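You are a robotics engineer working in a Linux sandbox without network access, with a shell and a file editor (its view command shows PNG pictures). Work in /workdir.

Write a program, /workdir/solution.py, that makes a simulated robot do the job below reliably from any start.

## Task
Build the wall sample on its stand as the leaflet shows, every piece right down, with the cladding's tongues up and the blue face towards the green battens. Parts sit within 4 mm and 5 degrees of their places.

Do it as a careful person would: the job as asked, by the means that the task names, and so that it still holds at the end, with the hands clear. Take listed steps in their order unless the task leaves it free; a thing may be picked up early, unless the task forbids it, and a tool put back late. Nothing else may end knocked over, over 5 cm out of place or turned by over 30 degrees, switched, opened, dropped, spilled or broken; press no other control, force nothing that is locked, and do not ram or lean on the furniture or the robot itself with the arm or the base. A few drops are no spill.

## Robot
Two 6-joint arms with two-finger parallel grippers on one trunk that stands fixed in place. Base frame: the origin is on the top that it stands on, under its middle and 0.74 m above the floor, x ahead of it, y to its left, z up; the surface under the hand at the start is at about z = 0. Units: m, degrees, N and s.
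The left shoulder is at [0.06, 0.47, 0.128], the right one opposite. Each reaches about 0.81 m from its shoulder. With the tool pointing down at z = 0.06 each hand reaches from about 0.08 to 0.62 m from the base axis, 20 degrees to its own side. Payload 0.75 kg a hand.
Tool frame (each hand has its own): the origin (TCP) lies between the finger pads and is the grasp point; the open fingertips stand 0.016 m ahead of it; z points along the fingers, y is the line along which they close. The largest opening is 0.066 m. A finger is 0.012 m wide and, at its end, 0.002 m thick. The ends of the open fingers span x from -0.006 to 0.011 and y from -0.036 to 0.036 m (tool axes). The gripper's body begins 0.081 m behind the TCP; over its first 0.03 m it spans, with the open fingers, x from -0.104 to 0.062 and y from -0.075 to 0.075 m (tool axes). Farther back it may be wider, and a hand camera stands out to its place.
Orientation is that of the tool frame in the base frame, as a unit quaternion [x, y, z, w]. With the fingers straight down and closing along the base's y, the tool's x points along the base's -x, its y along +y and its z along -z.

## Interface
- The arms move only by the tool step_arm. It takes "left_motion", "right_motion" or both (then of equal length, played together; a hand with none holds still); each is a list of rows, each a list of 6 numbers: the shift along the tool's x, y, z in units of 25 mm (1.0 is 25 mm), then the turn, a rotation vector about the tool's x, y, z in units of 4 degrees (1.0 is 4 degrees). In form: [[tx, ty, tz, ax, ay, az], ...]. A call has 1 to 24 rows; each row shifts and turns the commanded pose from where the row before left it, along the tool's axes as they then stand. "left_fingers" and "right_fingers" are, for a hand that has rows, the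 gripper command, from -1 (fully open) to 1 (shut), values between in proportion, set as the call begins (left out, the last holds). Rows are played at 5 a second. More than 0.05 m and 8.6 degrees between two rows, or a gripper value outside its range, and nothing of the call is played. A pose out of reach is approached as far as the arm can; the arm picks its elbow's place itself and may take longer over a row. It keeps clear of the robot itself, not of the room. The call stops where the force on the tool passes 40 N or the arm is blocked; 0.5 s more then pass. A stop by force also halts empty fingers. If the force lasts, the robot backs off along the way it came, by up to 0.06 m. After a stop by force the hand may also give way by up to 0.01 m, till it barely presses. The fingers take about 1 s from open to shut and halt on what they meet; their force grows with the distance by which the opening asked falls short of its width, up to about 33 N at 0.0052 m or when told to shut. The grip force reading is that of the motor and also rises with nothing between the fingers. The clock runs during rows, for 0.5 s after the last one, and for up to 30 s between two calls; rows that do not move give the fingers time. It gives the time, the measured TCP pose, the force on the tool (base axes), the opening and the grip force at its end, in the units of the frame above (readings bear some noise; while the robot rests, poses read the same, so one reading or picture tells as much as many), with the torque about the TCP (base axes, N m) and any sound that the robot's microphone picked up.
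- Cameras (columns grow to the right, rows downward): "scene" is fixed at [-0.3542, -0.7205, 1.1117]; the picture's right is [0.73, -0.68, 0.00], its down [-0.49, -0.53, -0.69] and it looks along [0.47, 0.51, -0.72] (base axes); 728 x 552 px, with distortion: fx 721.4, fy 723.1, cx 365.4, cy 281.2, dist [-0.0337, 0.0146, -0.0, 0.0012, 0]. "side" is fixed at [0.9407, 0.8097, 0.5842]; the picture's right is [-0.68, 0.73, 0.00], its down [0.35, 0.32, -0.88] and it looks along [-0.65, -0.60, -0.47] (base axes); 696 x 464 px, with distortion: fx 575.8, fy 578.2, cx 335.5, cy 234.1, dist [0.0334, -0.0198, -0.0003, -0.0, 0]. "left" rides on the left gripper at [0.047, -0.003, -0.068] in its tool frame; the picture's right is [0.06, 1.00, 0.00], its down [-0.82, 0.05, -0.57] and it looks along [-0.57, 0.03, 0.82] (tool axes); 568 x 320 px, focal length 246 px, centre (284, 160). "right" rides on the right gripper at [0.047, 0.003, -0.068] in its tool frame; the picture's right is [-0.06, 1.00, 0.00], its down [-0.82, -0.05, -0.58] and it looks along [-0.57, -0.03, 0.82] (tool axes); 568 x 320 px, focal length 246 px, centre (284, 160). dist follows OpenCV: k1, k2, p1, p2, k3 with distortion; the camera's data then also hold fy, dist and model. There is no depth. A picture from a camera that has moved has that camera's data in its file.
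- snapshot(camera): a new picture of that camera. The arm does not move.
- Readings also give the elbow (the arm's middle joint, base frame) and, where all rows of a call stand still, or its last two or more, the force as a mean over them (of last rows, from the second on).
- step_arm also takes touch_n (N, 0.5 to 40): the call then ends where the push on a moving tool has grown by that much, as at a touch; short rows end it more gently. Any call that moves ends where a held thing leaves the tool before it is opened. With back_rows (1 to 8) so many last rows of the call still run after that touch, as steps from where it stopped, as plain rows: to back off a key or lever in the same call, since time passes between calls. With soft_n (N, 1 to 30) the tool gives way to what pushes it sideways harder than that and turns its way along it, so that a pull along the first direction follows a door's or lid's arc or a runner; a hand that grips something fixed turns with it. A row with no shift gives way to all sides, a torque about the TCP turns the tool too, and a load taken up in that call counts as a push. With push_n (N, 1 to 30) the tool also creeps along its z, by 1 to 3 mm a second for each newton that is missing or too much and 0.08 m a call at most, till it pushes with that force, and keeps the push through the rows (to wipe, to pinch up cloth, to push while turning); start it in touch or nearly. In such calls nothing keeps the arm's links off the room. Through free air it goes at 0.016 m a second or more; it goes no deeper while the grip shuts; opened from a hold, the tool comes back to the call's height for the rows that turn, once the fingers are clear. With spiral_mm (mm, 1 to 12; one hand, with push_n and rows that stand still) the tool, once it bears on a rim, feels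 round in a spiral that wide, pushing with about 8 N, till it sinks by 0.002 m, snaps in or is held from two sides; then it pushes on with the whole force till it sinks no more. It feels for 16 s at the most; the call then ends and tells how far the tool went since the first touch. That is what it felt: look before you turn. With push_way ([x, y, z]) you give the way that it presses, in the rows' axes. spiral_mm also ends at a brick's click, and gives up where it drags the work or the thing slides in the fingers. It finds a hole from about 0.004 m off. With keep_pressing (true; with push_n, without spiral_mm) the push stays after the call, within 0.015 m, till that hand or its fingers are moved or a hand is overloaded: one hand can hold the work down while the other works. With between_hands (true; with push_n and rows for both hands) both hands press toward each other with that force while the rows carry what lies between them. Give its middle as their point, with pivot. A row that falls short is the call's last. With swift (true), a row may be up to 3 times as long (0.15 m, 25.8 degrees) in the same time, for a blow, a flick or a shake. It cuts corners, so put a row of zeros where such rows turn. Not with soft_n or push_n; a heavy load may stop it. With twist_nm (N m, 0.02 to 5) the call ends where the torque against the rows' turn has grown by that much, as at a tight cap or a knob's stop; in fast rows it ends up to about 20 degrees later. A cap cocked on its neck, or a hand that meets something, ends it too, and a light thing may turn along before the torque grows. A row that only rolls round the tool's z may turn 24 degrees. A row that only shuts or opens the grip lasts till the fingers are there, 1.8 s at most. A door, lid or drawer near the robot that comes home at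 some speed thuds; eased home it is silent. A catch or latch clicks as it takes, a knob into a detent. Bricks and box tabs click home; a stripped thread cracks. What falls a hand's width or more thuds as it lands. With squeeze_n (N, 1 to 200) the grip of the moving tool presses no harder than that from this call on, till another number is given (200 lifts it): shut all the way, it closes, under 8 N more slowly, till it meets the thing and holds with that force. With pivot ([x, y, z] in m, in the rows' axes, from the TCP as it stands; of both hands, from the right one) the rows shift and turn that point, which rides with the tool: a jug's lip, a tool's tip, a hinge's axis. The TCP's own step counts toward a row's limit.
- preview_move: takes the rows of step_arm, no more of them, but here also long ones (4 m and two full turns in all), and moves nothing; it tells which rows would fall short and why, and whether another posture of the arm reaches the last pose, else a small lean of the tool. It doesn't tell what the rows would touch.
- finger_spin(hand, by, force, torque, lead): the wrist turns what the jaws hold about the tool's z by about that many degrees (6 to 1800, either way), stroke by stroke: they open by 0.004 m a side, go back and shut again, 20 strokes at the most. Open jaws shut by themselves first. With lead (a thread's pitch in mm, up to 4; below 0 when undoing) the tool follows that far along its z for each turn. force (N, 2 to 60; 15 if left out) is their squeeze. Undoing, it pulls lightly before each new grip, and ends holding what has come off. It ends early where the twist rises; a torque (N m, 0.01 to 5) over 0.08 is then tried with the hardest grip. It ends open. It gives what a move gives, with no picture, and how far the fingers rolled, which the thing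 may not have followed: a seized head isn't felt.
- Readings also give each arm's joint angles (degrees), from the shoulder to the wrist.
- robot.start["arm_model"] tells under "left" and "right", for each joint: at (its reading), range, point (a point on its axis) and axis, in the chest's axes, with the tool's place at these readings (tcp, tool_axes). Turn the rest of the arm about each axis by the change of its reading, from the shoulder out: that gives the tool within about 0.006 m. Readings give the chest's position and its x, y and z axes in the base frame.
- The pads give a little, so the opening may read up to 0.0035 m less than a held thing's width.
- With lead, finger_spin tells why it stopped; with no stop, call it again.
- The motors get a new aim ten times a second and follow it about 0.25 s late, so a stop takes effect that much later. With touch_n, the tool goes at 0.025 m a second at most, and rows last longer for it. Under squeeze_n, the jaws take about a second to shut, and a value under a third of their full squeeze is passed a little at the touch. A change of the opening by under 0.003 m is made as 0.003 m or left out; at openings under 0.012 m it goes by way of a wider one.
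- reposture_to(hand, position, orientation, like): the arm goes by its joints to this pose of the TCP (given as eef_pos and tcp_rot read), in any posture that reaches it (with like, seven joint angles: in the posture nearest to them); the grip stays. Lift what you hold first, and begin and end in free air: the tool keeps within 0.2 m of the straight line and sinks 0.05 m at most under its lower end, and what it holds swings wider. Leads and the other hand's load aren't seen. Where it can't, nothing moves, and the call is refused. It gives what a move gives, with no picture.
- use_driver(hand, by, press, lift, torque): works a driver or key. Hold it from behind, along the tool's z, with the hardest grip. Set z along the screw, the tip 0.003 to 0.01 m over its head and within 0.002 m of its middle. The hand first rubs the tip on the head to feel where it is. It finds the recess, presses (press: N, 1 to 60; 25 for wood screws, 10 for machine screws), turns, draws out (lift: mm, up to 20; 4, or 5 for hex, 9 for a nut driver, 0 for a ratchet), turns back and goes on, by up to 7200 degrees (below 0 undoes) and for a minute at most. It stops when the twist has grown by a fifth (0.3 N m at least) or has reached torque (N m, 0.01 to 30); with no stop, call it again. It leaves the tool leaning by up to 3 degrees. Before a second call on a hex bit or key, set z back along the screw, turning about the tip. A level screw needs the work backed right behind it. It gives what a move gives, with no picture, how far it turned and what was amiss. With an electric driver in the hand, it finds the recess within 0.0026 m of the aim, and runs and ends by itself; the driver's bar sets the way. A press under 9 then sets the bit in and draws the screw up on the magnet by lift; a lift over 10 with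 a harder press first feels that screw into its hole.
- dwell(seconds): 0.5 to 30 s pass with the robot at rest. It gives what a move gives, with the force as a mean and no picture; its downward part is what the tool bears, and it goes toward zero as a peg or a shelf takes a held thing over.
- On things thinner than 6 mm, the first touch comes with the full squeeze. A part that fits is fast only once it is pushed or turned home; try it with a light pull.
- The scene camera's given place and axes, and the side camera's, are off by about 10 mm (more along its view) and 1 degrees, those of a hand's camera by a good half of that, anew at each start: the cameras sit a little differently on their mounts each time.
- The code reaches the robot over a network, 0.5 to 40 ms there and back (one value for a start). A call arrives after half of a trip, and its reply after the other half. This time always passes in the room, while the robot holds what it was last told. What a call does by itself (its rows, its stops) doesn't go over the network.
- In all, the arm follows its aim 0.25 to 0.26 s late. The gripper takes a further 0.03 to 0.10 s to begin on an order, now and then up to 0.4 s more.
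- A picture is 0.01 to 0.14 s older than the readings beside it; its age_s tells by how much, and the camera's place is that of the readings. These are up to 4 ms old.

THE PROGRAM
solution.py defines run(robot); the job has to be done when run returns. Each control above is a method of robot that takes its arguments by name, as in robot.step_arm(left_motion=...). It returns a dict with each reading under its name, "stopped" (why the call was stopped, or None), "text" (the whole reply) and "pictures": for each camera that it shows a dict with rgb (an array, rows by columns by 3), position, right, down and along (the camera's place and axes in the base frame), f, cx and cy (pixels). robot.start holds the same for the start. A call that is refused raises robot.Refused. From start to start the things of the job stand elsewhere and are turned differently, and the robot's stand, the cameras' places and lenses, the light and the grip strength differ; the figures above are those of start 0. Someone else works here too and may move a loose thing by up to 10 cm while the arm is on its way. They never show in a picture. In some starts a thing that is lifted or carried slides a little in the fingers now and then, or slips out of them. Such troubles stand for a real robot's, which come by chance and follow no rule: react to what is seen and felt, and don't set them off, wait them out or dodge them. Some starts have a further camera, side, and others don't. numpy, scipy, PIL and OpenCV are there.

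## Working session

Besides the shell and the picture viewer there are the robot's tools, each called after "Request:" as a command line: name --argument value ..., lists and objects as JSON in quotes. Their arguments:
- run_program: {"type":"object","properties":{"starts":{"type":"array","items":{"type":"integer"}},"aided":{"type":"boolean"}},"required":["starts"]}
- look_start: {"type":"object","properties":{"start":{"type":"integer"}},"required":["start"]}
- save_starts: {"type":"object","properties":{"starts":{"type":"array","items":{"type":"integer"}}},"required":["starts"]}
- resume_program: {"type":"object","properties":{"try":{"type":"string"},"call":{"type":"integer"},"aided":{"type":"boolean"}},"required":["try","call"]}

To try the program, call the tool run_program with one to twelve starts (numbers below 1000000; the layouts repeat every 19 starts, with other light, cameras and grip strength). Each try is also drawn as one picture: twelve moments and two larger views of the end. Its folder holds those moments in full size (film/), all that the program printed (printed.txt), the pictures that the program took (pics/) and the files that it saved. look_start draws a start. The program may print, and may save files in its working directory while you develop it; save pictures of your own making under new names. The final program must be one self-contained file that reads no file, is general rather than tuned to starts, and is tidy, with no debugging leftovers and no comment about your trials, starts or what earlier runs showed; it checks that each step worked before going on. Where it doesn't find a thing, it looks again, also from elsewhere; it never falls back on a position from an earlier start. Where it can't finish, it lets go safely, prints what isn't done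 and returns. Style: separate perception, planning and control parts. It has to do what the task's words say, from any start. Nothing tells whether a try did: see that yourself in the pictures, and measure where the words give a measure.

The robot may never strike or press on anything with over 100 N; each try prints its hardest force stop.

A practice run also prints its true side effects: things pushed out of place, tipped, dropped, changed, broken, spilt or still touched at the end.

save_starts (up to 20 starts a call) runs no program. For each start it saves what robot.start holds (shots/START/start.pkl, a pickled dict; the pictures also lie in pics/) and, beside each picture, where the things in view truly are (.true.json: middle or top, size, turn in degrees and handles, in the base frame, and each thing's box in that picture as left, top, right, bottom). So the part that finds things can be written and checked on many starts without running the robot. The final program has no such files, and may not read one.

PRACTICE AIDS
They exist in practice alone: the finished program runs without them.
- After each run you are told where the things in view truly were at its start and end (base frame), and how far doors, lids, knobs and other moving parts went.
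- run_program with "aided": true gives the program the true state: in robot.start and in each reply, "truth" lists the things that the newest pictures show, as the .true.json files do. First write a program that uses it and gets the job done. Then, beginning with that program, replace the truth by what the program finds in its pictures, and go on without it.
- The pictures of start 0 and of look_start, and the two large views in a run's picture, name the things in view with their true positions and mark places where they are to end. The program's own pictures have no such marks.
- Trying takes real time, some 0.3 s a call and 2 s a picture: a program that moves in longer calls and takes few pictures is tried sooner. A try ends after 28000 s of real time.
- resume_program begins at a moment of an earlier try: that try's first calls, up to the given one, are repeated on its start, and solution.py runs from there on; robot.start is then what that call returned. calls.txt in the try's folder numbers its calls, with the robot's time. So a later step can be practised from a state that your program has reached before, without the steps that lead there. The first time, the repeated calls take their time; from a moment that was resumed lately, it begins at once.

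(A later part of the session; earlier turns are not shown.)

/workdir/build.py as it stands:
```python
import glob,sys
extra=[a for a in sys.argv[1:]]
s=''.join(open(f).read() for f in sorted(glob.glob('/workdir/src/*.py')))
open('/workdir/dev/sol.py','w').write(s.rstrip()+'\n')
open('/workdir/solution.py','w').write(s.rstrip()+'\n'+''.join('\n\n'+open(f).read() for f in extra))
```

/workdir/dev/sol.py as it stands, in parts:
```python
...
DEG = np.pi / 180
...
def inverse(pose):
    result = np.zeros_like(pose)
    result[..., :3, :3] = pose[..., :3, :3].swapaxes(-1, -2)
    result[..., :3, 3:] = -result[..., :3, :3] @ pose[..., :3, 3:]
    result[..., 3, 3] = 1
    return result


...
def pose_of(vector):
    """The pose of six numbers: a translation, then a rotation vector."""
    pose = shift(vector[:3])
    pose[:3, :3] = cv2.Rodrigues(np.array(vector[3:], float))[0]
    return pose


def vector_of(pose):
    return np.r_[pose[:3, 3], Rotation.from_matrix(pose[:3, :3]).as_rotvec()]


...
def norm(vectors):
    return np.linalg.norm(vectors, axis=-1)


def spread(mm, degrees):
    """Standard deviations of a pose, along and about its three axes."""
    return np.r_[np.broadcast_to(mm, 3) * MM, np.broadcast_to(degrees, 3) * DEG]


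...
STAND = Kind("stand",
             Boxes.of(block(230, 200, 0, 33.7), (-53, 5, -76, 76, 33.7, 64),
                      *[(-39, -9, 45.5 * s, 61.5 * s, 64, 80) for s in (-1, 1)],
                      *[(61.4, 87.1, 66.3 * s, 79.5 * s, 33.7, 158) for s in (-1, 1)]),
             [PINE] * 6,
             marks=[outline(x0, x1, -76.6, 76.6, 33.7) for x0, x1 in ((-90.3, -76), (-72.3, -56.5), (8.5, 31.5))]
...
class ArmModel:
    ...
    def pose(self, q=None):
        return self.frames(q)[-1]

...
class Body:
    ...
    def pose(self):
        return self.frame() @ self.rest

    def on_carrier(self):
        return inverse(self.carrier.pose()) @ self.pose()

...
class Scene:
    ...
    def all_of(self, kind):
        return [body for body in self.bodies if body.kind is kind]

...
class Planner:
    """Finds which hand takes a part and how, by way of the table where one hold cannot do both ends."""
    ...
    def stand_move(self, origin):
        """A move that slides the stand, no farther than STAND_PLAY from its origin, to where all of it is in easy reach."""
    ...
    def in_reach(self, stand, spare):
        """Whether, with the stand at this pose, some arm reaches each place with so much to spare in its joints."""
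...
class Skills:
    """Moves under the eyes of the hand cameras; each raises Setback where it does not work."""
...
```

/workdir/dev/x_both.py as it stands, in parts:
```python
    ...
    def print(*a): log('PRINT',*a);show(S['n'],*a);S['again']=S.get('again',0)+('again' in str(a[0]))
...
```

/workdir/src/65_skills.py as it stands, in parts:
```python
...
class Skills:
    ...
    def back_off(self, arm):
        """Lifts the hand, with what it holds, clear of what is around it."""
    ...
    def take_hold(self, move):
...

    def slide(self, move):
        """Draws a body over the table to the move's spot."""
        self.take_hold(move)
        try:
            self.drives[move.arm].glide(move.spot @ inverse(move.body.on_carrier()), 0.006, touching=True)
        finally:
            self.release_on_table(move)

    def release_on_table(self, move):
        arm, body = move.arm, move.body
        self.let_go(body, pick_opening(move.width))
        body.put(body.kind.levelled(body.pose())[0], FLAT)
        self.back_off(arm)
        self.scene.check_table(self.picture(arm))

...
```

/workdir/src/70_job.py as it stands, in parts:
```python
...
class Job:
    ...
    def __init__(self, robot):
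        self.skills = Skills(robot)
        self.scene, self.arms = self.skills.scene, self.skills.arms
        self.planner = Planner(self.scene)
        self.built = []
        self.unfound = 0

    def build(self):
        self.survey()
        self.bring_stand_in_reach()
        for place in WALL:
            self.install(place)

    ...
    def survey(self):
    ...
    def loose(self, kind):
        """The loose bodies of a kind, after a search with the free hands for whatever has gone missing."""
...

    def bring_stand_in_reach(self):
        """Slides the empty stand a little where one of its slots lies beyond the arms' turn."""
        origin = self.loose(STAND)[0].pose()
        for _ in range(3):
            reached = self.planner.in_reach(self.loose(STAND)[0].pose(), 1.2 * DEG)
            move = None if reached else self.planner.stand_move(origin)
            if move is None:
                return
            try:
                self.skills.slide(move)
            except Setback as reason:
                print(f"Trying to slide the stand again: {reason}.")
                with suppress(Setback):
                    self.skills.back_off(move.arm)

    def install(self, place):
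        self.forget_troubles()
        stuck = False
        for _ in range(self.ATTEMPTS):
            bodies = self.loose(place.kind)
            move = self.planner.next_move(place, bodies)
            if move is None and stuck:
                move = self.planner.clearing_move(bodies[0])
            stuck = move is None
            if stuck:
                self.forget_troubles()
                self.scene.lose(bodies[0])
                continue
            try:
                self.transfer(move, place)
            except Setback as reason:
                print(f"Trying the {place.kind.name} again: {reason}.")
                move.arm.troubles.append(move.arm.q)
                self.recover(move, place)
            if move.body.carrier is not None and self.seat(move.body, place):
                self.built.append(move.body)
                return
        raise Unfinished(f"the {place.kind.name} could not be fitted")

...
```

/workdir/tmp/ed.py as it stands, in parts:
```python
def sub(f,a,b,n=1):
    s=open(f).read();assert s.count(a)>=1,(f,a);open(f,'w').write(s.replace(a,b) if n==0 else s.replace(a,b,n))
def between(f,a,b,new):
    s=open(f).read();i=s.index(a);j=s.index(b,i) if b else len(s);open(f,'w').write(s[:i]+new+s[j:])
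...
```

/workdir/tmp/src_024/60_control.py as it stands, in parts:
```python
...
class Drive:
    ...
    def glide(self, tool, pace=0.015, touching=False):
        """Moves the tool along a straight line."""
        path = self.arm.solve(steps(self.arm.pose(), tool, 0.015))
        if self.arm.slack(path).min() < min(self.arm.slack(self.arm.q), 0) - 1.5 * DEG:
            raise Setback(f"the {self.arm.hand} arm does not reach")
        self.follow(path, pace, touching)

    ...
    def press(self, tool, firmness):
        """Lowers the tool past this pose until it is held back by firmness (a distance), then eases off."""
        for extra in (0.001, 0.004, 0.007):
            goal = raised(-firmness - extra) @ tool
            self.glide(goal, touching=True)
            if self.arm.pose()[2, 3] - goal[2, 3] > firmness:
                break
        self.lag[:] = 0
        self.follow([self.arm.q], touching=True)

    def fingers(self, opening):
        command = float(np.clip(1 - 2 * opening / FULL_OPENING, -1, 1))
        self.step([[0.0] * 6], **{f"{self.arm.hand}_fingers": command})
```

Request:
run_program --starts '[132,133,136,137,142,147]' --aided true

```text
start 132: the program ran to its end; ended at 1235 s after 910 calls; force stops 0; side effects: none; picture: runs/026_start132/film.png
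truly, at the start (base frame, m): sample stand middle [0.214, -0.058, 0.079], turned -7.0 degrees; plasterboard piece middle [0.285, 0.17, 0.066], turned -90.0 degrees; strand board piece middle [0.285, 0.23, 0.085], turned -90.0 degrees; fibre board piece middle [0.285, 0.11, 0.092], turned -90.0 degrees; treated batten middle [0.108, 0.323, 0.079], turned -104.0 degrees; tenoned stud middle [0.255, -0.23, 0.074], turned 90.0 degrees; treated batten middle [0.46, 0.286, 0.079], turned -119.0 degrees; tenoned stud middle [0.235, -0.409, 0.074], turned -176.0 degrees; insulation block middle [0.334, -0.421, 0.06], turned 112.0 degrees; top plate middle [0.23, -0.59, 0.015], turned -29.0 degrees; cladding board middle [0.479, -0.295, 0.023], turned -8.0 degrees; cladding board middle [0.416, -0.005, 0.023], turned 177.0 degrees; cladding board middle [0.357, -0.332, 0.023], turned 78.0 degrees; leaflet middle [0.659, -0.027, 0.133], turned -91.0 degrees
truly, at the end (base frame, m): sample stand middle [0.213, -0.063, 0.079], turned -10.0 degrees; plasterboard piece middle [0.131, -0.049, 0.072], turned -10.0 degrees; strand board piece middle [0.149, -0.052, 0.091], turned 170.0 degrees; fibre board piece middle [0.233, -0.067, 0.098], turned -10.0 degrees; treated batten middle [0.252, -0.116, 0.091], turned 170.0 degrees; tenoned stud middle [0.18, -0.112, 0.138], turned 169.0 degrees; treated batten middle [0.267, -0.028, 0.091], turned 170.0 degrees; tenoned stud middle [0.198, -0.006, 0.138], turned -10.0 degrees; insulation block middle [0.19, -0.059, 0.124], turned 169.0 degrees; top plate middle [0.188, -0.059, 0.199], turned -10.0 degrees; cladding board middle [0.286, -0.076, 0.057], turned -10.0 degrees; cladding board middle [0.286, -0.076, 0.097], turned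 170.0 degrees; cladding board middle [0.286, -0.076, 0.137], turned -10.0 degrees
62 SLIDE from [212.1 -57.3  -0.2  -0.   -0.   -6.7] to [215.2 -70.2  -0.2  -0.   -0.  -14.3] right
81 SLID to [array([209.4, -62.9,  -0. ,   0. ,   0. , -10.4])]
638 ENTRY insulation block [ -24. -135.  100.]
722 ENTRY stud [ -24. -128.  101.]
808 ENTRY stud [-24. 128. 101.]
906 The wall sample is built.
calls 910 real 2329 cpu 128 t 1235.2 rss 331

start 133: the program ran to its end; ended at 1416 s after 1035 calls; force stops 0; side effects: none; picture: runs/026_start133/film.png
truly, at the start (base frame, m): sample stand middle [0.201, 0.095, 0.079], turned 174.0 degrees; plasterboard piece middle [0.285, 0.37, 0.066], turned -90.0 degrees; strand board piece middle [0.285, 0.43, 0.085], turned -90.0 degrees; fibre board piece middle [0.285, 0.31, 0.092], turned -90.0 degrees; treated batten middle [0.218, 0.622, 0.013], turned -132.0 degrees; tenoned stud middle [0.357, -0.105, 0.074], turned 32.0 degrees; treated batten middle [0.333, 0.554, 0.079], turned 23.0 degrees; tenoned stud middle [0.425, -0.188, 0.074], turned -4.0 degrees; insulation block middle [0.566, -0.269, 0.06], turned 7.0 degrees; top plate middle [0.206, -0.324, 0.015], turned -170.0 degrees; cladding board middle [0.219, -0.143, 0.023], turned -2.0 degrees; cladding board middle [0.438, 0.11, 0.023], turned 78.0 degrees; cladding board middle [0.431, -0.017, 0.023], turned -79.0 degrees
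truly, at the end (base frame, m): sample stand middle [0.207, 0.087, 0.079], turned 171.0 degrees; plasterboard piece middle [0.289, 0.073, 0.072], turned -9.0 degrees; strand board piece middle [0.271, 0.077, 0.091], turned -9.0 degrees; fibre board piece middle [0.188, 0.09, 0.098], turned 171.0 degrees; treated batten middle [0.153, 0.05, 0.091], turned -9.0 degrees; tenoned stud middle [0.239, 0.136, 0.138], turned -9.0 degrees; treated batten middle [0.168, 0.139, 0.091], turned 171.0 degrees; tenoned stud middle [0.222, 0.03, 0.138], turned -9.0 degrees; insulation block middle [0.231, 0.084, 0.124], turned -9.0 degrees; top plate middle [0.23, 0.084, 0.199], turned -9.0 degrees; cladding board middle [0.133, 0.098, 0.097], turned -9.0 degrees; cladding board middle [0.134, 0.099, 0.057], turned -9.0 degrees; cladding board middle [0.133, 0.098, 0.137], turned -9.0 degrees
63 SLIDE from [197.5  94.4  -0.4  -0.2  -0.1 174.6] to [202.9  81.4  -0.4  -0.2  -0.1 167.5] left
83 SLID to [array([203.2,  85.3,  -0.1,  -0.2,   0.2, 171.2])]
667 ENTRY insulation block [ -24. -135.  100.]
732 FORCED withdrawal
737 ENTRY insulation block [ -24. -135.  100.]
810 ENTRY stud [ -24. -128.  101.]
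839 FORCED withdrawal
844 ENTRY stud [ -24. -128.  101.]
919 ENTRY stud [-24. 128. 101.]
1033 The wall sample is built.
calls 1035 real 2796 cpu 136 t 1416.0 rss 331

start 136: the program ran to its end; ended at 1544 s after 1088 calls; force stops 0; side effects: none; picture: runs/026_start136/film.png
truly, at the start (base frame, m): sample stand middle [0.242, 0.025, 0.079], turned -93.0 degrees; plasterboard piece middle [0.285, 0.27, 0.066], turned -90.0 degrees; strand board piece middle [0.285, 0.33, 0.085], turned -90.0 degrees; fibre board piece middle [0.285, 0.21, 0.092], turned -90.0 degrees; treated batten middle [0.338, 0.477, 0.028], turned 90.0 degrees; tenoned stud middle [0.427, -0.184, 0.074], turned 90.0 degrees; treated batten middle [0.476, 0.257, 0.079], turned 22.0 degrees; tenoned stud middle [0.392, -0.276, 0.074], turned -118.0 degrees; insulation block middle [0.518, -0.423, 0.06], turned 142.0 degrees; top plate middle [0.269, -0.328, 0.015], turned 31.0 degrees; cladding board middle [0.259, -0.156, 0.023], turned -61.0 degrees; cladding board middle [0.074, -0.245, 0.023], turned -51.0 degrees; cladding board middle [0.401, -0.044, 0.023], turned 171.0 degrees; leaflet middle [0.618, 0.052, 0.133], turned -88.0 degrees
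truly, at the end (base frame, m): sample stand middle [0.242, 0.034, 0.079], turned -98.0 degrees; plasterboard piece middle [0.254, 0.116, 0.072], turned -98.0 degrees; strand board piece middle [0.251, 0.098, 0.091], turned 82.0 degrees; fibre board piece middle [0.239, 0.014, 0.098], turned -98.0 degrees; treated batten middle [0.28, -0.019, 0.091], turned 82.0 degrees; tenoned stud middle [0.192, 0.065, 0.138], turned -98.0 degrees; treated batten middle [0.191, -0.007, 0.091], turned -98.0 degrees; tenoned stud middle [0.298, 0.05, 0.138], turned -98.0 degrees; insulation block middle [0.245, 0.058, 0.124], turned -98.0 degrees; top plate middle [0.245, 0.058, 0.199], turned -98.0 degrees; cladding board middle [0.232, -0.04, 0.057], turned 82.0 degrees; cladding board middle [0.232, -0.04, 0.137], turned -98.0 degrees; cladding board middle [0.232, -0.04, 0.097], turned -98.0 degrees
62 SLIDE from [243.4  22.6  -0.2  -0.2   0.2 -93.6] to [ 249.6   36.4   -0.2   -0.2    0.2 -100.8] left
79 SLID to [array([242.9,  31.8,  -0.1,  -0. ,   0.2, -98.6])]
473 Trying the batten again: the left arm stopped: stopped in row 10 (left hand): the held thing left the tool; the commanded pose is now the measured one.
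514 Trying the batten again: the left arm stopped: stopped in row 8 (left hand): the held thing left the tool; the commanded pose is now the measured one.
713 ENTRY insulation block [-24. 135. 100.]
816 ENTRY stud [ -24. -128.  101.]
891 ENTRY stud [-24. 128. 101.]
974 Trying the top plate again: the right arm stopped: stopped in row 7 (right hand): the held thing left the tool; the commanded pose is now the measured one.
1085 The wall sample is built.
calls 1088 real 2808 cpu 147 t 1544.4 rss 332

start 137: the program ran to its end; ended at 1495 s after 1080 calls; force stops 0; side effects: none; picture: runs/026_start137/film.png
truly, at the start (base frame, m): sample stand middle [0.233, -0.078, 0.079], turned -105.0 degrees; plasterboard piece middle [0.285, 0.17, 0.066], turned -90.0 degrees; strand board piece middle [0.285, 0.23, 0.085], turned -90.0 degrees; fibre board piece middle [0.285, 0.11, 0.092], turned -90.0 degrees; treated batten middle [0.24, 0.295, 0.085], turned -90.0 degrees; tenoned stud middle [0.492, -0.184, 0.074], turned -62.0 degrees; treated batten middle [0.508, 0.227, 0.079], turned 56.0 degrees; tenoned stud middle [0.507, -0.349, 0.074], turned -66.0 degrees; insulation block middle [0.124, -0.274, 0.06], turned -116.0 degrees; top plate middle [0.219, -0.528, 0.015], turned -10.0 degrees; cladding board middle [0.349, -0.279, 0.023], turned -82.0 degrees; cladding board middle [0.348, -0.456, 0.023], turned -16.0 degrees; cladding board middle [0.322, -0.338, 0.023], turned -92.0 degrees
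truly, at the end (base frame, m): sample stand middle [0.234, -0.078, 0.079], turned -105.0 degrees; plasterboard piece middle [0.255, 0.002, 0.072], turned 76.0 degrees; strand board piece middle [0.25, -0.015, 0.091], turned 76.0 degrees; fibre board piece middle [0.228, -0.097, 0.098], turned -104.0 degrees; treated batten middle [0.178, -0.113, 0.091], turned -105.0 degrees; tenoned stud middle [0.188, -0.041, 0.138], turned 75.0 degrees; treated batten middle [0.265, -0.135, 0.091], turned -104.0 degrees; tenoned stud middle [0.291, -0.068, 0.138], turned 75.0 degrees; insulation block middle [0.24, -0.054, 0.124], turned -105.0 degrees; top plate middle [0.239, -0.055, 0.199], turned 75.0 degrees; cladding board middle [0.215, -0.15, 0.057], turned 75.0 degrees; cladding board middle [0.216, -0.15, 0.137], turned -105.0 degrees; cladding board middle [0.215, -0.15, 0.097], turned -104.0 degrees
62 SLIDE from [ 233.5  -78.5   -0.3    0.1   -0.1 -105.2] to [223.1 -71.3  -0.3   0.1  -0.1 -97.8] right
78 SLID to [array([ 235.1,  -77.9,   -1. ,    0.3,   -0.1, -105. ])]
748 ENTRY insulation block [-24. 135. 100.]
788 FORCED withdrawal
793 ENTRY insulation block [-24. 135. 100.]
874 ENTRY stud [ -24. -128.  101.]
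901 FORCED withdrawal
906 ENTRY stud [ -24. -128.  101.]
977 ENTRY stud [-24. 128. 101.]
1077 The wall sample is built.
calls 1080 real 2995 cpu 133 t 1494.7 rss 332

start 142: the program ran to its end; ended at 1286 s after 947 calls; force stops 0; side effects: none; picture: runs/026_start142/film.png
truly, at the start (base frame, m): sample stand middle [0.253, 0.017, 0.079], turned -81.0 degrees; plasterboard piece middle [0.285, 0.27, 0.066], turned -90.0 degrees; strand board piece middle [0.285, 0.33, 0.085], turned -90.0 degrees; fibre board piece middle [0.285, 0.21, 0.092], turned -90.0 degrees; treated batten middle [0.301, 0.528, 0.079], turned -13.0 degrees; tenoned stud middle [0.491, 0.044, 0.074], turned 16.0 degrees; treated batten middle [0.51, 0.223, 0.079], turned -79.0 degrees; tenoned stud middle [0.143, -0.295, 0.074], turned 121.0 degrees; insulation block middle [0.359, -0.45, 0.06], turned -32.0 degrees; top plate middle [0.445, -0.196, 0.015], turned -66.0 degrees; cladding board middle [0.249, -0.16, 0.023], turned -104.0 degrees; cladding board middle [0.435, -0.316, 0.023], turned 81.0 degrees; cladding board middle [0.213, -0.488, 0.023], turned -14.0 degrees; leaflet middle [0.662, 0.029, 0.133], turned -90.0 degrees
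truly, at the end (base frame, m): sample stand middle [0.249, 0.021, 0.079], turned -84.0 degrees; plasterboard piece middle [0.241, 0.103, 0.072], turned -84.0 degrees; strand board piece middle [0.243, 0.085, 0.091], turned 96.0 degrees; fibre board piece middle [0.251, 0.001, 0.098], turned -84.0 degrees; treated batten middle [0.21, -0.031, 0.091], turned -84.0 degrees; tenoned stud middle [0.193, 0.04, 0.138], turned -84.0 degrees; treated batten middle [0.299, -0.021, 0.091], turned -84.0 degrees; tenoned stud middle [0.3, 0.051, 0.138], turned -84.0 degrees; insulation block middle [0.247, 0.043, 0.124], turned 96.0 degrees; top plate middle [0.247, 0.045, 0.199], turned 96.0 degrees; cladding board middle [0.258, -0.053, 0.097], turned -84.0 degrees; cladding board middle [0.258, -0.053, 0.057], turned 96.0 degrees; cladding board middle [0.257, -0.052, 0.137], turned -84.0 degrees
62 SLIDE from [255.1  16.3  -0.3   0.2  -0.2 -81.1] to [243.6  21.4  -0.4   0.2  -0.2 -88.1] left
81 SLID to [array([250.6,  20.7,  -0. ,  -0. ,   0.1, -84.1])]
645 ENTRY insulation block [-24. 135. 100.]
726 ENTRY stud [ -24. -128.  101.]
815 ENTRY stud [-24. 128. 101.]
944 The wall sample is built.
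calls 947 real 2329 cpu 123 t 1285.8 rss 332

start 147: the program ran to its end; ended at 1397 s after 1045 calls; force stops 0; side effects: none; picture: runs/026_start147/film.png
truly, at the start (base frame, m): sample stand middle [0.189, 0.074, 0.079], turned -4.0 degrees; plasterboard piece middle [0.285, 0.27, 0.066], turned -90.0 degrees; strand board piece middle [0.285, 0.33, 0.085], turned -90.0 degrees; fibre board piece middle [0.285, 0.21, 0.092], turned -90.0 degrees; treated batten middle [0.007, 0.339, 0.079], turned 120.0 degrees; tenoned stud middle [0.362, -0.043, 0.074], turned -171.0 degrees; treated batten middle [0.33, 0.395, 0.085], turned -90.0 degrees; tenoned stud middle [0.506, -0.365, 0.074], turned -99.0 degrees; insulation block middle [0.465, -0.175, 0.06], turned 1.0 degrees; top plate middle [0.29, -0.461, 0.015], turned -129.0 degrees; cladding board middle [0.234, -0.121, 0.023], turned -72.0 degrees; cladding board middle [0.322, -0.286, 0.023], turned -167.0 degrees; cladding board middle [0.025, -0.207, 0.023], turned 5.0 degrees; leaflet middle [0.641, 0.089, 0.133], turned -88.0 degrees
truly, at the end (base frame, m): sample stand middle [0.199, 0.071, 0.079], turned -8.0 degrees; plasterboard piece middle [0.117, 0.083, 0.072], turned 171.0 degrees; strand board piece middle [0.135, 0.08, 0.091], turned 172.0 degrees; fibre board piece middle [0.219, 0.067, 0.098], turned -9.0 degrees; treated batten middle [0.253, 0.108, 0.091], turned -8.0 degrees; tenoned stud middle [0.183, 0.127, 0.138], turned 172.0 degrees; treated batten middle [0.239, 0.019, 0.091], turned 172.0 degrees; tenoned stud middle [0.168, 0.021, 0.138], turned -8.0 degrees; insulation block middle [0.175, 0.073, 0.124], turned 172.0 degrees; top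 plate middle [0.175, 0.073, 0.199], turned 172.0 degrees; cladding board middle [0.273, 0.059, 0.097], turned 172.0 degrees; cladding board middle [0.273, 0.06, 0.057], turned -8.0 degrees; cladding board middle [0.272, 0.06, 0.137], turned -8.0 degrees
63 SLIDE from [198.3  75.8  -0.6   0.1  -0.   -3.2] to [214.   68.6  -0.6   0.1  -0.  -10.7] left
83 SLID to [array([206.7,  73.3,  -0.3,   0.1,  -0. ,  -7.9])]
679 ENTRY insulation block [-24. 135. 100.]
715 FORCED withdrawal
720 ENTRY insulation block [-24. 135. 100.]
789 ENTRY stud [ -24. -128.  101.]
816 FORCED withdrawal
821 ENTRY stud [ -24. -128.  101.]
895 ENTRY stud [-24. 128. 101.]
1041 The wall sample is built.
calls 1045 real 2673 cpu 143 t 1397.1 rss 331
```

```bash
cd /workdir && python3 build.py; for s in 132 137 142; do echo == $s; awk '$1>=60 && $1<=84' runs/026_start$s/trace.txt | cut -c1-190; done
```

```text
== 132
  61  139  follow -> r  n1 e[ 1.8 -0.8 -0.2] dq[-6  4 -5  5  2 -6] F[-9 -3 -9] q[ 27  -3  73 -14 117  81]
  62  146 search 28
  62  190 search -> missing []
  62  191 PRINT SLIDE from [212.1 -57.3  -0.2  -0.   -0.   -6.7] to [215.2 -70.2  -0.2  -0.   -0.  -14.3] right
  63  220 fingers -> 66.0 reads 65.9 force 0.0
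  65  229 follow -> r  n1 e[-1.6  0.8 -3.4] dq[ 6  6 -1 -8  4  7] F[0 0 3] q[73 -1 90  2 80 -8]
  66  233 follow -> r  n1 e[ 0.4  0.1 -0.6] dq[-1  1 -1  2  1 -3] F[0 2 3] q[ 71   8 101   5  56 -13]
  67  235  see r stand  n155 q 0.68/0.68 d [-0.9  0.6  0.5 -0.6  0.2  0.1] 
  67  235  see r rack   n37 q 0.53/0.57 d [ 0.6  0.2  0.5 -0.  -0.   0. ] 
  67  235  see r plaste n18 q 0.49/0.84 d [ 0.1  5.4  0.4 -0.3  0.1  0.1] err[ 7.4 -1.7  3.6] yaw-0.2 tilt 0.3/0
  67  235  see r fibre  n37 q 0.62/0.80 d [-0.6  1.5  0.4 -0.3  0.  -6.9] err[ 2.9 -1.2  2.7] yaw-7.3 tilt 0.7/0
  67  235  see r batten n26 q 0.86/0.87 d [ 0.5  0.4  0.6  0.  -0.  -0. ] err[2.5 0.2 3.9] yaw-0.4 tilt 0.7/0
  67  235  see r claddi n15 q 0.72/0.75 d [-0.2  0.6  0.3  0.   0.   0. ] err[ 1.1 -1.4  1.3] yaw-0.8 tilt 0.7/0
  68  238 follow -> r  n3 e[1.  0.1 0.5] dq[-1  0 -1 -2  0  2] F[2 1 4]
  69  240  see r stand  n144 q 0.66/0.69 d [-0.3  0.7 -0.3  0.2  0.1 -0.1] 
  70  241 follow -> r  n1 e[-0.5 -0.3 -1.6] dq[ 1  1  2 -1 -3  0] F[0 3 4]
  71  243 follow -> rT n1 e[-0.5 -0.1  1.5] dq[ 0 -3  1  2  0 -3] F[0 0 5]
  72  246 follow -> rT n1 e[0.2 0.9 1.3] dq[ 0 -1 -1  2 -1 -3] F[1 2 3]
  73  248 follow -> rT n1 e[-0.1 -0.2  1.5] dq[ 0 -3  2 -1 -2  0] F[1 1 3]
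  74  249  see r stand  n156 q 0.59/0.66 d [ 0.1 -1.  -0.4  1.   0.3  0.5] 
  75  251 follow -> r  n1 e[0.4 0.2 0.7] dq[-1  1 -4  0  5  0] F[ 2 10 -1]
  76  253 fingers -> 0.0 reads 58.0 force 33.0
  76  253 grip -> slid [ 0.7  0.   0.4 -0.   0.  -0. ]
  77  261 follow -> rT n2 e[-5.7  4.5  0.4] dq[  9   1  -1   2  -6 -26] F[ 4 12  0]
  77  261 let_go 
  78  264  fingers -> 66.0 reads 65.9 force 0.0
  78  264 back_off 
  79  266  follow -> rT n1 e[ 0.1 -0.1 -0.1] dq[ 0  0  1 -2 -2  4] F[ 1  1 -7]
  80  269  follow -> r  n4 e[-0.6 -0.5 -0.4] dq[ 0 -1  2  0 -1  0] F[ 1  0 -6]
  81  270  see r stand  n156 q 0.68/0.68 d [-2.7  4.4  0.   0.   0.   3. ] 
  81  270  see r rack   n41 q 0.59/0.59 d [ 0.3 -0.   0.1 -0.1 -0.   0. ] 
  81  270  see r fibre  n32 q 0.78/0.82 d [-2.3  0.6  0.1  0.2 -0.  -1.2] err[1.9 3.4 0.6] yaw-7.8 tilt 0.1/0
  81  270  see r batten n16 q 0.83/0.84 d [ 0.2  0.1  0.1 -0.  -0.  -0. ] err[-1.  -0.  -0.2] yaw0.3 tilt 0.1/0
  81  270 PRINT SLID to [array([209.4, -62.9,  -0. ,   0. ,   0. , -10.4])]
  81  271 next_move -> plasterboard left w12 lean14 cost20 at[288.6 169.8 119.8] grasp[  0.   0. 113.] spot[474.9 453.3   0. ]
  81  271 take 
  82  274  follow -> r  n1 e[ 0.5 -0.1  0.3] dq[ 1 -1  2 -5 -3  3] F[-2 -9 -2] q[72 10 96  2 58 -5]
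  83  276  follow -> r  n1 e[-1.6 -0.6 -1.7] dq[-2  0  3  7  1 -2] F[ 1  1 -5] q[54  1 90  0 74 -4]
  84  281  follow -> r  n1 e[-0.6 -2.1 -3.5] dq[-32  -2   9  20  -5 -21] F[ 5 -1  5] q[-23 -35  96   2 114  -2]
== 137
  61  142  follow -> r  n1 e[ 0.6 -1.2  0.8] dq[-6  4 -7  6  6 -4] F[-8 -3 -7] q[ 27  -3  72 -13 118  82]
  62  155 search 28
  62  213 search -> missing []
  62  214 PRINT SLIDE from [ 233.5  -78.5   -0.3    0.1   -0.1 -105.2] to [223.1 -71.3  -0.3   0.1  -0.1 -97.8] right
  63  247 fingers -> 66.0 reads 65.9 force 0.1
  64  252 follow -> r  n1 e[ 1.9 -1.8 -1.8] dq[  1   2   0 -10   3   1] F[0 1 3] q[60  4 84  9 94 79]
  65  255 follow -> r  n1 e[ 0.7  2.  -2. ] dq[ 1  6 -5 -2  0  2] F[-5 -9 -2] q[61 23 80 14 80 73]
  66  257  see r stand  n239 q 0.59/0.58 d [ 0.3  0.1 -1.4 -0.4 -0.2 -0.3] 
  66  257  see r rack   n15 q 0.80/0.86 d [-0.7  1.2 -2.1  0.1  0.1  0.1] 
  67  260 follow -> r  n3 e[-0.5  0.9  0. ] dq[ 2  2 -4 -1  3  1] F[0 0 4]
  68  262  see r stand  n188 q 0.60/0.61 d [-0.1 -0.2 -0.  -0.1  0.   0. ] 
  69  263 follow -> rT n1 e[-0.3 -0.9 -1.9] dq[ 0  0  4  0 -3  0] F[0 2 3]
  70  264 follow -> rT n1 e[-0.4 -0.3 -1.9] dq[ 1  1  2 -1 -2  1] F[0 1 4]
  71  265 follow -> rT n1 e[-0.9 -0.3 -2.5] dq[ 0  0  5  2 -6  1] F[-2 -2  2]
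  72  266  see r stand  n110 q 0.65/0.70 d [ 0.3  0.4 -0.1 -0.   0.1 -0. ] 
  73  268 fingers -> 0.0 reads 57.7 force 32.6
  73  268 grip -> slid [-0.7  0.  -2.7 -0.  -0.3  0. ]
  74  271 follow -> rT n2 e[13.4 -6.5 -1.1] dq[-19  -2   5   1  -5  17] F[ -4 -15   5]
  74  271 let_go 
  75  273  fingers -> 66.0 reads 65.9 force 0.0
  75  273 back_off 
  76  274  follow -> rT n1 e[-0.4  0.2 -1.8] dq[ 0  1  2  2 -3 -4] F[ 0  1 -7]
  77  276  follow -> r  n4 e[-1.2  0.1 -0.1] dq[ 1 -2  3  2 -3 -3] F[ 0  0 -5]
  78  277  see r stand  n232 q 0.50/0.60 d [ 5.9 14.2 -1.5  0.2  0.  -7.1] 
  78  277  see r rack   n17 q 0.75/0.83 d [-0.6  0.3 -1.1  0.   0.1  0. ] 
  78  277 PRINT SLID to [array([ 235.1,  -77.9,   -1. ,    0.3,   -0.1, -105. ])]
  78  278 next_move -> plasterboard left w12 lean7 cost3 at[284.3 170.2 119.2] grasp[  0.   0. 113.] 
  78  278 take 
  79  281  follow -> r  n1 e[-0.2 -0.3 -0.2] dq[ 0 -2  4  0 -3  1] F[ -7 -10  -3] q[ 57  24  71  25 101  60]
  80  284  follow -> r  n1 e[-0.5 -2.1  0.5] dq[-2 -2  3  1  3  0] F[ 7 12  2] q[ 50  18  73  22 103  55]
  81  289  follow -> r  n1 e[-1.9 -1.8 -5.1] dq[-34  -2  12  21  -2 -23] F[4 1 5] q[-23 -35  96   2 115  -2]
  82  290  fingers -> 28.5 reads 28.9 force 0.0
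  83  293  follow -> l  n1 e[-0.9  2.4 -5.6] dq[-1  3  7  4  1  0] F[-6  6 -3] q[-45   4  86  -2  93 -53]
  84  295  follow -> l  n1 e[-1.9 -2.1 -1.2] dq[-5  3 -2  1  1 -5] F[ 1 -2  4] q[-50   7  92  -7  86 -55]
== 142
  61  139  follow -> r  n1 e[ 0.  -1.4 -0.3] dq[-5 -1  1  4 -1  0] F[-8 -3 -8] q[ 28  -3  73 -14 117  82]
  62  153 search 28
  62  205 search -> missing []
  62  205 PRINT SLIDE from [255.1  16.3  -0.3   0.2  -0.2 -81.1] to [243.6  21.4  -0.4   0.2  -0.2 -88.1] left
  63  238 follow -> r  n1 e[-1.2 -1.4 -0.5] dq[-16  -4   4   8  -3 -13] F[4 2 7] q[-22 -35  95   1 115  -1]
  64  240 fingers -> 66.0 reads 65.9 force 0.1
  65  243 follow -> l  n1 e[ 0.6  0.1 -8. ] dq[-3  8  2  8  1 -4] F[-6  8 -6] q[-49   6  83 -10  86 -57]
  66  246 follow -> l  n1 e[ 1.6  0.5 -0.6] dq[ 1  2 -2  3  2 -3] F[-5 11 -3] q[-61  28  72 -11  86 -69]
  67  248  see l stand  n218 q 0.64/0.64 d [-0.7  0.1 -0.4  0.   0.  -0. ] 
  67  248  see l rack   n19 q 0.77/0.81 d [ 0.6 -0.3 -0.1 -0.  -0.1  0.1] 
  68  251 follow -> l  n3 e[-0.8 -0.9  0. ] dq[-1 -1  1 -1 -2  1] F[ 1 -1  4]
  69  252  see l stand  n193 q 0.67/0.67 d [-0.1  0.3 -0.  -0.1  0.1  0. ] 
  70  254 follow -> l  n1 e[-1.1 -0.5 -1.3] dq[-1  2 -1  0  1  2] F[-4  4  0]
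  71  255 follow -> l  n1 e[ 0.1 -0.5  1.2] dq[ 0  0 -3  0  3  1] F[  7 -14  -2]
  72  257 follow -> lT n1 e[1.  0.3 0.5] dq[ 0 -1  0  2  0  0] F[ 0 -2  4]
  73  258 follow -> lT n1 e[1.1 0.1 0.2] dq[ 0  0 -1  2 -1 -1] F[ 0 -1  4]
  74  261 follow -> lT n1 e[ 0.3  0.4 -1.5] dq[ 0  3 -2  0  2  0] F[-3  4  2]
  75  261  see l stand  n121 q 0.67/0.71 d [-0.   0.1 -0.1 -0.1  0.1  0.1] 
  76  263 fingers -> 0.0 reads 57.8 force 32.9
  76  263 grip -> slid [ 0.5  0.  -1.5  0.  -0.   0. ]
  77  266 follow -> lT n1 e[ 7.1 -0.1 -0.3] dq[  8   3  -4  -2  -3 -18] F[ 10 -14  -4]
  77  266 let_go 
  78  267  fingers -> 66.0 reads 65.9 force 0.0
  78  267 back_off 
  79  268  follow -> lT n1 e[ 0.2 -0.4  0.1] dq[-1  2 -3  2  3 -1] F[ 2 -2 -5]
  80  270  follow -> l  n4 e[-0.8  0.4  0.1] dq[-1  2 -3  2  6  1] F[ 0  0 -6]
  81  271  see l stand  n240 q 0.65/0.66 d [ 0.6  7.5 -0.7  0.   0.1  4.2] 
  81  271  see l rack   n17 q 0.82/0.84 d [ 0.7 -0.7 -0.1 -0.1 -0.1 -0. ] 
  81  271 PRINT SLID to [array([250.6,  20.7,  -0. ,  -0. ,   0.1, -84.1])]
  81  272 next_move -> plasterboard left w12 lean6 cost1 at[285.1 269.4 120.1] grasp[  0.   0. 113.] 
  81  272 take 
  82  273  fingers -> 28.5 reads 29.0 force 0.0
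  83  275  follow -> l  n1 e[-0.2  1.4  0.9] dq[ 4 -5  5 -5 -3  4] F[  6 -10   4] q[-52   2  85 -14  98 -55]
  84  277  follow -> l  n1 e[-0.7  0.7  0.3] dq[ 0 -4  3  0 -3 -5] F[ 6 -7  3] q[-45  -7  97  -3 106 -48]
```

```bash
cd /workdir/tmp && cat > e44.py <<'E'
from ed import *
sub(C,'''            if self.arm.pose()[2, 3] - goal[2, 3] > firmness:
                break
        self.lag[:] = 0
''','''            if self.arm.pose()[2, 3] - goal[2, 3] > firmness:
                break
        self.ease_off()

    def drag(self, tool):
        """Draws a thing that holds the tool back to this pose, by aiming beyond it by what is still missing."""
        goal = tool
        for _ in range(3):
            self.glide(goal, 0.006, touching=True)
            missing = vector_of(inverse(self.arm.pose()) @ tool)
            if norm(missing[:3]) < 0.003 and norm(missing[3:]) < DEG:
                break
            goal = goal @ pose_of(missing * min(0.012 / norm(missing[:3]), 1))

    def ease_off(self):
        self.lag[:] = 0
''')
between(K,'    def slide(self, move):','    def release_on_table','''    def slide(self, move):
        """Draws a body over the table towards the move's spot; returns its motion, in its own axes."""
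        self.take_hold(move)
        drive, start = self.drives[move.arm], move.body.pose()
        with suppress(Setback):
            drive.drag(move.spot @ inverse(move.body.on_carrier()))
        with suppress(Setback):
            drive.ease_off()
        self.release_on_table(move)
        return inverse(start) @ move.body.pose()

''')
between(J,'    def bring_stand_in_reach','    def install','''    def bring_stand_in_reach(self, spare):
        """Slides the stand a little where one of its slots leaves the arms' joints less than this to spare."""
        for _ in range(3):
            stand = self.loose(STAND)[0].pose()
            move = None if self.planner.in_reach(stand, spare) else self.planner.stand_move(stand @ inverse(self.slid))
            if move is None:
                return
            try:
                self.slid = self.slid @ self.skills.slide(move)
            except Setback as reason:
                print(f"Trying to slide the stand again: {reason}.")
                with suppress(Setback):
                    self.skills.back_off(move.arm)

''')
sub(J,'''        self.survey()
        self.bring_stand_in_reach()
''','''        self.survey()
''')
sub(J,'''        for _ in range(self.ATTEMPTS):
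            bodies = self.loose(place.kind)
''','''        for _ in range(self.ATTEMPTS):
            if not self.built:
                self.bring_stand_in_reach(3 * DEG if stuck else 1.2 * DEG)
            bodies = self.loose(place.kind)
''')
sub(J,'''        self.unfound = 0
''','''        self.unfound = 0
        self.slid = np.eye(4)
''')
E
cat ed.py; python3 e44.py && cd .. && python3 build.py && sed -n '/def press/,/def fingers/p' src/60_control.py && sed -n '/def slide/,/def leave/p' src/65_skills.py && sed -n '/# Building/,/def forget/p' src/70_job.py
```

```text
def sub(f,a,b,n=1):
    s=open(f).read();assert s.count(a)>=1,(f,a);open(f,'w').write(s.replace(a,b) if n==0 else s.replace(a,b,n))
def between(f,a,b,new):
    s=open(f).read();i=s.index(a);j=s.index(b,i) if b else len(s);open(f,'w').write(s[:i]+new+s[j:])
G,T,B,E,F,S,P,R,V,C,K,J=['/workdir/src/'+x+'.py' for x in ('10_geometry','20_things','30_belief','35_edges','40_search','45_scene','50_plan','55_route','57_view','60_control','65_skills','70_job')]
    def press(self, tool, firmness):
        """Lowers the tool past this pose until it is held back by firmness (a distance), then eases off."""
        for extra in (0.001, 0.004, 0.007):
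            goal = raised(-firmness - extra) @ tool
            self.glide(goal, touching=True)
            if self.arm.pose()[2, 3] - goal[2, 3] > firmness:
                break
        self.ease_off()

    def drag(self, tool):
        """Draws a thing that holds the tool back to this pose, by aiming beyond it by what is still missing."""
        goal = tool
        for _ in range(3):
            self.glide(goal, 0.006, touching=True)
            missing = vector_of(inverse(self.arm.pose()) @ tool)
            if norm(missing[:3]) < 0.003 and norm(missing[3:]) < DEG:
                break
            goal = goal @ pose_of(missing * min(0.012 / norm(missing[:3]), 1))

    def ease_off(self):
        self.lag[:] = 0
        self.follow([self.arm.q], touching=True)

    def fingers(self, opening):
    def slide(self, move):
        """Draws a body over the table towards the move's spot; returns its motion, in its own axes."""
        self.take_hold(move)
        drive, start = self.drives[move.arm], move.body.pose()
        with suppress(Setback):
            drive.drag(move.spot @ inverse(move.body.on_carrier()))
        with suppress(Setback):
            drive.ease_off()
        self.release_on_table(move)
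        return inverse(start) @ move.body.pose()

    def release_on_table(self, move):
        arm, body = move.arm, move.body
        self.let_go(body, pick_opening(move.width))
        body.put(body.kind.levelled(body.pose())[0], FLAT)
        self.back_off(arm)
        self.scene.check_table(self.picture(arm))

    def leave(self, body):
    # Building

    def bring_stand_in_reach(self, spare):
        """Slides the stand a little where one of its slots leaves the arms' joints less than this to spare."""
        for _ in range(3):
            stand = self.loose(STAND)[0].pose()
            move = None if self.planner.in_reach(stand, spare) else self.planner.stand_move(stand @ inverse(self.slid))
            if move is None:
                return
            try:
                self.slid = self.slid @ self.skills.slide(move)
            except Setback as reason:
                print(f"Trying to slide the stand again: {reason}.")
                with suppress(Setback):
                    self.skills.back_off(move.arm)

    def install(self, place):
        self.forget_troubles()
        stuck = False
        for _ in range(self.ATTEMPTS):
            if not self.built:
                self.bring_stand_in_reach(3 * DEG if stuck else 1.2 * DEG)
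            bodies = self.loose(place.kind)
            move = self.planner.next_move(place, bodies)
            if move is None and stuck:
                move = self.planner.clearing_move(bodies[0])
            stuck = move is None
            if stuck:
                self.forget_troubles()
                self.scene.lose(bodies[0])
                continue
            try:
                self.transfer(move, place)
            except Setback as reason:
                print(f"Trying the {place.kind.name} again: {reason}.")
                move.arm.troubles.append(move.arm.q)
                self.recover(move, place)
            if move.body.carrier is not None and self.seat(move.body, place):
                self.built.append(move.body)
                return
        raise Unfinished(f"the {place.kind.name} could not be fitted")

    def forget_troubles(self):
```

```bash
cd /workdir && cat src/45_scene.py
```

```text
# ---- The scene -----------------------------------------------------------------------

LOOSE_PARTS = [INSULATION, PLATE] + [STUD] * 2 + [BATTEN] * 2 + [CLADDING] * 3
FLAT, LEANING, ASKEW = spread([4, 4, 0.3], [0.15, 0.15, 4]), spread([4, 4, 0.8], [2, 2, 4]), spread(4, 4)
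NUDGE, CREEP = spread([7, 7, 1], [1, 1, 5]), spread([0.4, 0.4, 0], [0, 0, 0.15])
GRIPPED, SLIP, WOBBLE = spread([2, 0.7, 2], [0.7, 2, 0.7]), spread([6, 0.5, 6], [0.5, 7, 0.5]), spread([0.4, 0.2, 0.4], [0.15, 0.4, 0.15])
POOR_FIT, GOOD_FIT, SURE_FIT = 0.3, 0.4, 0.58


class Scene:
    """What is known of the arms and the things, kept up to date from the hand cameras."""

    def __init__(self, start):
        self.belief, self.rng = Belief(), np.random.default_rng(0)
        self.arms = {hand: ArmModel(start, hand, self.belief) for hand in HANDS}
        self.bodies, self.lost = [], []
        self.missing = [*FIXTURES, *SHEETS, *LOOSE_PARTS]
        self.table = None

    def other(self, arm):
        return self.arms["left" if arm.hand == "right" else "right"]

    def all_of(self, kind):
        return [body for body in self.bodies if body.kind is kind]

    def on(self, carrier):
        return [body for body in self.bodies if body.carrier is carrier]

    def on_stand(self, body):
        """The body's pose in the stand's axes."""
        return inverse(self.all_of(STAND)[0].pose()) @ body.pose()

    def things(self, *left_out):
        return Boxes.join([MAST] + [body.boxes() for body in self.bodies if body not in left_out and body.carrier not in self.lost])

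    def obstacles(self, arm):
        other = self.other(arm)
        return Boxes.join([self.things(*self.on(arm)), other.boxes(), other.foot()])

    def carried(self, arm):
        """The hand and what it holds, in the tool's axes."""
        return Boxes.join([hand_boxes(arm.opening)] + [body.kind.boxes.at(body.on_carrier()) for body in self.on(arm)])

    def lose(self, body):
        body.put(body.pose(), FLAT)
        self.bodies.remove(body)
        self.lost.append(body)
        self.missing.append(body.kind)

    # Tracking

    def track(self, view, body, extra=None):
        """Fits a body in one view, within what is known of it and an extra spread."""
        slope = relative_jacobian(view, body)
        cov = slope @ self.belief.cov @ slope.T
        if extra is not None:
            axes = adjoint(inverse(body.rest))
            cov = cov + axes * extra ** 2 @ axes.T
        return fit_pose([view], body.kind, body.pose(), cov, self.things(body), self.rng)

    def observe(self, view, bodies, may_move=False):
        """Refines the poses of these bodies; gives the fit for each one that should be in sight."""
        view.arm.moved_to(view.q)
        view.refresh()
        fits = {}
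        for body in bodies:
            fit = self.track(view, body)
            if fit.count < 15:
                continue
            if may_move:
                doubt = SLIP if isinstance(body.carrier, ArmModel) else NUDGE
                moved = self.track(view, body, doubt)
                if moved.quality > GOOD_FIT and moved.quality > fit.quality + 0.04 + 3 / fit.count:
                    body.loosen(2 * doubt)
                    fit = moved
            if fit.quality > GOOD_FIT:
                absorb(self.belief, view, body, fit)
            fits[body] = fit
        return fits

    def check(self, view, bodies, least=POOR_FIT):
        """Follows these bodies; those count as missing that fit worse than least or have left the table bare."""
        for body, fit in self.observe(view, bodies, may_move=True).items():
            count, _, bare = colour_match([view], body.kind, body.pose(), self.things(body))
            if fit.quality < least and fit.count >= 40 or fit.quality < GOOD_FIT and count >= 10 and bare > 0.4:
                self.lose(body)

    def check_table(self, view):
        self.check(view, self.on(None), 0)

    def likeliest(self, views, kind, pose, margin, *left_out):
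        """This pose, or a lookalike of it that fits better by the margin."""
        merit = self.fit(views, kind, pose, spread(1, 1), *left_out)[0]
        for _ in range(3):
            others = kind.leanings(pose) if kind in SHEETS else kind.lookalikes(pose)
            rival = max((self.fit(views, kind, other, spread(5, 4), *left_out) for other in others), key=lambda fit: fit[0])
            if rival[0] < merit + margin:
                break
            merit, pose = rival
        return pose

    def reconsider(self, view, body):
        """Tells from close by whether a loose body lies as was thought, and corrects it if not."""
        pose = self.likeliest([view], body.kind, body.pose(), 0.1, body)
        if not np.allclose(pose, body.pose()):
            body.put(pose, LEANING)

    def find_held(self, views, body):
        """Allows for a held body having slid down or swung in the fingers by more than tracking can follow."""
        tool, things = body.carrier.pose(), self.things(body)

        def fit(holder):
            return self.fit(views, body.kind, holder @ body.on_carrier(), SLIP + WOBBLE, body, pivot=tool, enough=35)

        merit, _ = fit(tool)
        if merit > SURE_FIT:
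            return
        room, rivals = min(body.boxes().gap(things), 0) - 0.004, []
        for slid in backed_off(tool, [0, -0.014, -0.028]):
            for swing in np.array([0, -13, 13, -26, 26]) * DEG:
                rival, pose = fit(slid @ turn(Y, swing))
                if body.kind.boxes.at(pose).gap(things) > room:
                    rivals.append((rival - 0.1 * abs(swing), pose))
        rival, pose = max(rivals, key=lambda fit: fit[0], default=(0, None))
        if rival > max(merit + 0.07, 0.28):
            body.put(pose, GRIPPED, body.carrier, tool)

    def find_released(self, views, body, pose):
        """Finds a body that was let go at this pose or somewhere above it; gives the merit of the fit."""
        for view in views:
            self.observe(view, [body.carrier], may_move=True)
        heights = np.arange(0, max(body.pose()[2, 3] - pose[2, 3], 0) + 0.004, 0.008)
        fits = [self.fit(views, body.kind, raised(height) @ pose, spread([1, 1.5, 3], 1.2), body) for height in heights]
        merit, found = max([*fits, self.fit(views, body.kind, body.pose(), spread([1, 3, 3], 3), body)], key=lambda fit: fit[0])
        body.put(found, spread(1, 0.7), body.carrier)
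        for view in views:
            self.observe(view, [body])
        return merit

    # Finding

    def calibrate(self, views):
        """Finds the stand while the arms are still uncalibrated, and calibrates them on it."""
        for arm in self.arms.values():
            arm.table_shade = table_shade([view for view in views if view.arm is arm])
        volume = Volume(views)
        trials = []
        for _, pose in sorted(volume.candidates(STAND, UPRIGHT, volume.table_top(), self.rng), key=lambda c: -c[0])[:8]:
            stand = Body(STAND, self.belief, pose, FLAT * [3, 3, 1, 1, 1, 1.5])
            known = self.belief.mean.copy(), self.belief.cov.copy()
            order = sorted(views, key=lambda view: -view.share_seen(STAND, pose, MAST))
            quality = sum(fit.quality for view in order[:4] for fit in self.observe(view, [stand]).values() if fit.quality > GOOD_FIT)
            trials.append((quality, stand.pose()))
            self.belief.mean, self.belief.cov = known
            self.belief.drop(stand.slot)
        quality, pose = max(trials, key=lambda trial: trial[0], default=(0, None))
        if quality > 3 * GOOD_FIT:
            stand = self.add(STAND, pose, FLAT)
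            for view in sorted(views, key=lambda view: -view.share_seen(STAND, pose, MAST)):
                self.observe(view, [stand])

    def search(self, views):
        """Looks for the missing things in these views, the large ones first, and refines those found."""
        for view in views:
            view.refresh()
        volume, before = Volume(views), list(self.bodies)
        if self.table is None:
            self.table = volume.table_top()
        for group in (FIXTURES, SHEETS, LOOSE_PARTS):
            for thorough in (False, True):
                for body in self.bodies:
                    if body.carrier not in self.lost:
                        volume.take(body.boxes())
                found = [(*self.fit(self.best_views(views, kind, pose), kind, pose, sigma), handicap, kind)
                         for kind in dict.fromkeys(group) if kind in self.missing
                         for pose, sigma, handicap in self.proposals(kind, volume, thorough)]
                for merit, pose, _, kind in sorted(found, key=lambda match: match[2] - match[0]):
                    needed = 0.15 if kind in FIXTURES else 0.3 if thorough else 0.42
                    clear = kind.boxes.at(pose).gap(self.things(*self.all_of(RACK))) > -0.006
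                    if kind in self.missing and merit > needed and clear:
                        self.add(kind, *self.settled(kind, pose, views))
        for view in views:
            self.observe(view, [body for body in self.bodies if body not in before])

    def proposals(self, kind, volume, thorough):
        """(pose, spread, handicap) for the likely places of a thing; a thorough search has it propped up as well."""
        peaks = [peak for rest in kind.rests for peak in volume.candidates(kind, rest, self.table, self.rng)]
        if kind is LEAFLET:
            peaks = [(score, pose) for score, pose in peaks if pose[:2, 1] @ pose[:2, 3] > 0]
        peaks.sort(key=lambda peak: -peak[0])
        yaw = np.clip(0.6 / norm(kind.boxes.halves[0]), 2.5, 9)
        for score, pose in peaks[:12 * self.missing.count(kind)]:
            behind = peaks[0][0] - score
            if behind < 0.35 and kind in FIXTURES:
                yield pose, spread([7, 7, 1], [0.3, 0.3, yaw]), behind
            elif behind < 0.35:
                yield pose, spread([5, 5, 2], [2, 2, yaw]), 0
                if thorough:
                    yield from ((propped, spread(7, [5, 5, 8]), 0.02) for propped in kind.propped(pose))
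        stances = (UPRIGHT, HALF_TURN, turn(Y, RACK_LEAN), turn(Y, -RACK_LEAN))
        places = [slot @ stance for slot in RACK_SLOTS for stance in stances] if kind in SHEETS else RACK_POCKETS if kind is BATTEN else []
        for rack in self.all_of(RACK):
            yield from ((rack.pose() @ place, spread([2, 2, 0.5], 1), 0) for place in places)

    def best_views(self, views, kind, pose):
        things = self.things()
        return sorted(views, key=lambda view: -view.share_seen(kind, pose, things))[:6]

    def fit(self, views, kind, pose, sigma, *left_out, pivot=None, enough=60):
        """The pose near this one that fits the edges best, with its merit by colours and by enough edge samples."""
        axes, things = adjoint(inverse(pose) @ (kind.footing(pose) if pivot is None else pivot)), self.things(*left_out)
        fit = fit_pose(views, kind, pose, axes * sigma ** 2 @ axes.T, things, self.rng)
        _, alike, bare = colour_match(views, kind, fit.pose, things)
        return fit.quality * np.sqrt(alike) * min(1.2 - 2.5 * bare, 1) * min(fit.count / enough, 1), fit.pose

    def settled(self, kind, pose, views):
        """The pose and its spread: flat on the table, unless the views show it leaning or lying on something."""
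        views, things = self.best_views(views, kind, pose), self.things()
        if kind in LOOSE_PARTS:
            pose = self.likeliest(views, kind, pose, 0.02)
        merit, flat = self.fit(views, kind, kind.levelled(pose)[0], FLAT)
        choices = [(merit + 0.04 * (kind.boxes.at(flat).gap(things) > -0.004), kind.levelled(flat)[0], FLAT)]
        if kind not in FIXTURES:
            bottom = kind.boxes.at(pose).bottom()
            for ground, sigma in ((0, LEANING), (RACK_FLOOR, LEANING), (max(bottom, RACK_FLOOR), ASKEW)):
                merit, found = self.fit(views, kind, raised(ground - bottom) @ pose, sigma)
                if kind.boxes.at(found).bottom() > -0.004:
                    choices.append((merit - 0.03 * (sigma is ASKEW), found, sigma))
        return max(choices, key=lambda choice: choice[0])[1:]

    def add(self, kind, pose, sigma):
        body = next((body for body in self.lost if body.kind is kind), None) or Body(kind, self.belief, pose, sigma)
        body.put(pose, sigma)
        self.lost = [other for other in self.lost if other is not body]
        self.missing.remove(kind)
        self.bodies.append(body)
        return body
```

```bash
cd /workdir && cat > dev/x_force2.py <<'E'
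# ---- development: makes the planner choose a stand slide, and ends soon after ----
def _force():
    import os
    os.environ['MAXCALLS']='100'
    ir=Planner.in_reach;origin=[]
    def in_reach(p,stand,spare):
        if not origin: origin.append(stand);return False
        d=vector_of(inverse(origin[0])@stand)
        return (spare<3.2*DEG or norm(d[:2])>0.018 and abs(d[5])>9*DEG) and ir(p,stand,spare)
    Planner.in_reach=in_reach
    sl=Skills.slide
    def slide(k,move):
        U=spread(1,1);print('SLIDE from',(vector_of(move.body.pose())/U).round(1),'to',(vector_of(move.spot)/U).round(1),move.arm.hand)
        r=sl(k,move);print('SLID to',[(vector_of(s.pose())/U).round(1) for s in k.scene.all_of(STAND)],(vector_of(r)/U).round(1));return r
    Skills.slide=slide


_force()
E
python3 build.py dev/x_trace.py dev/x_force2.py
```

```text
(no output)
```

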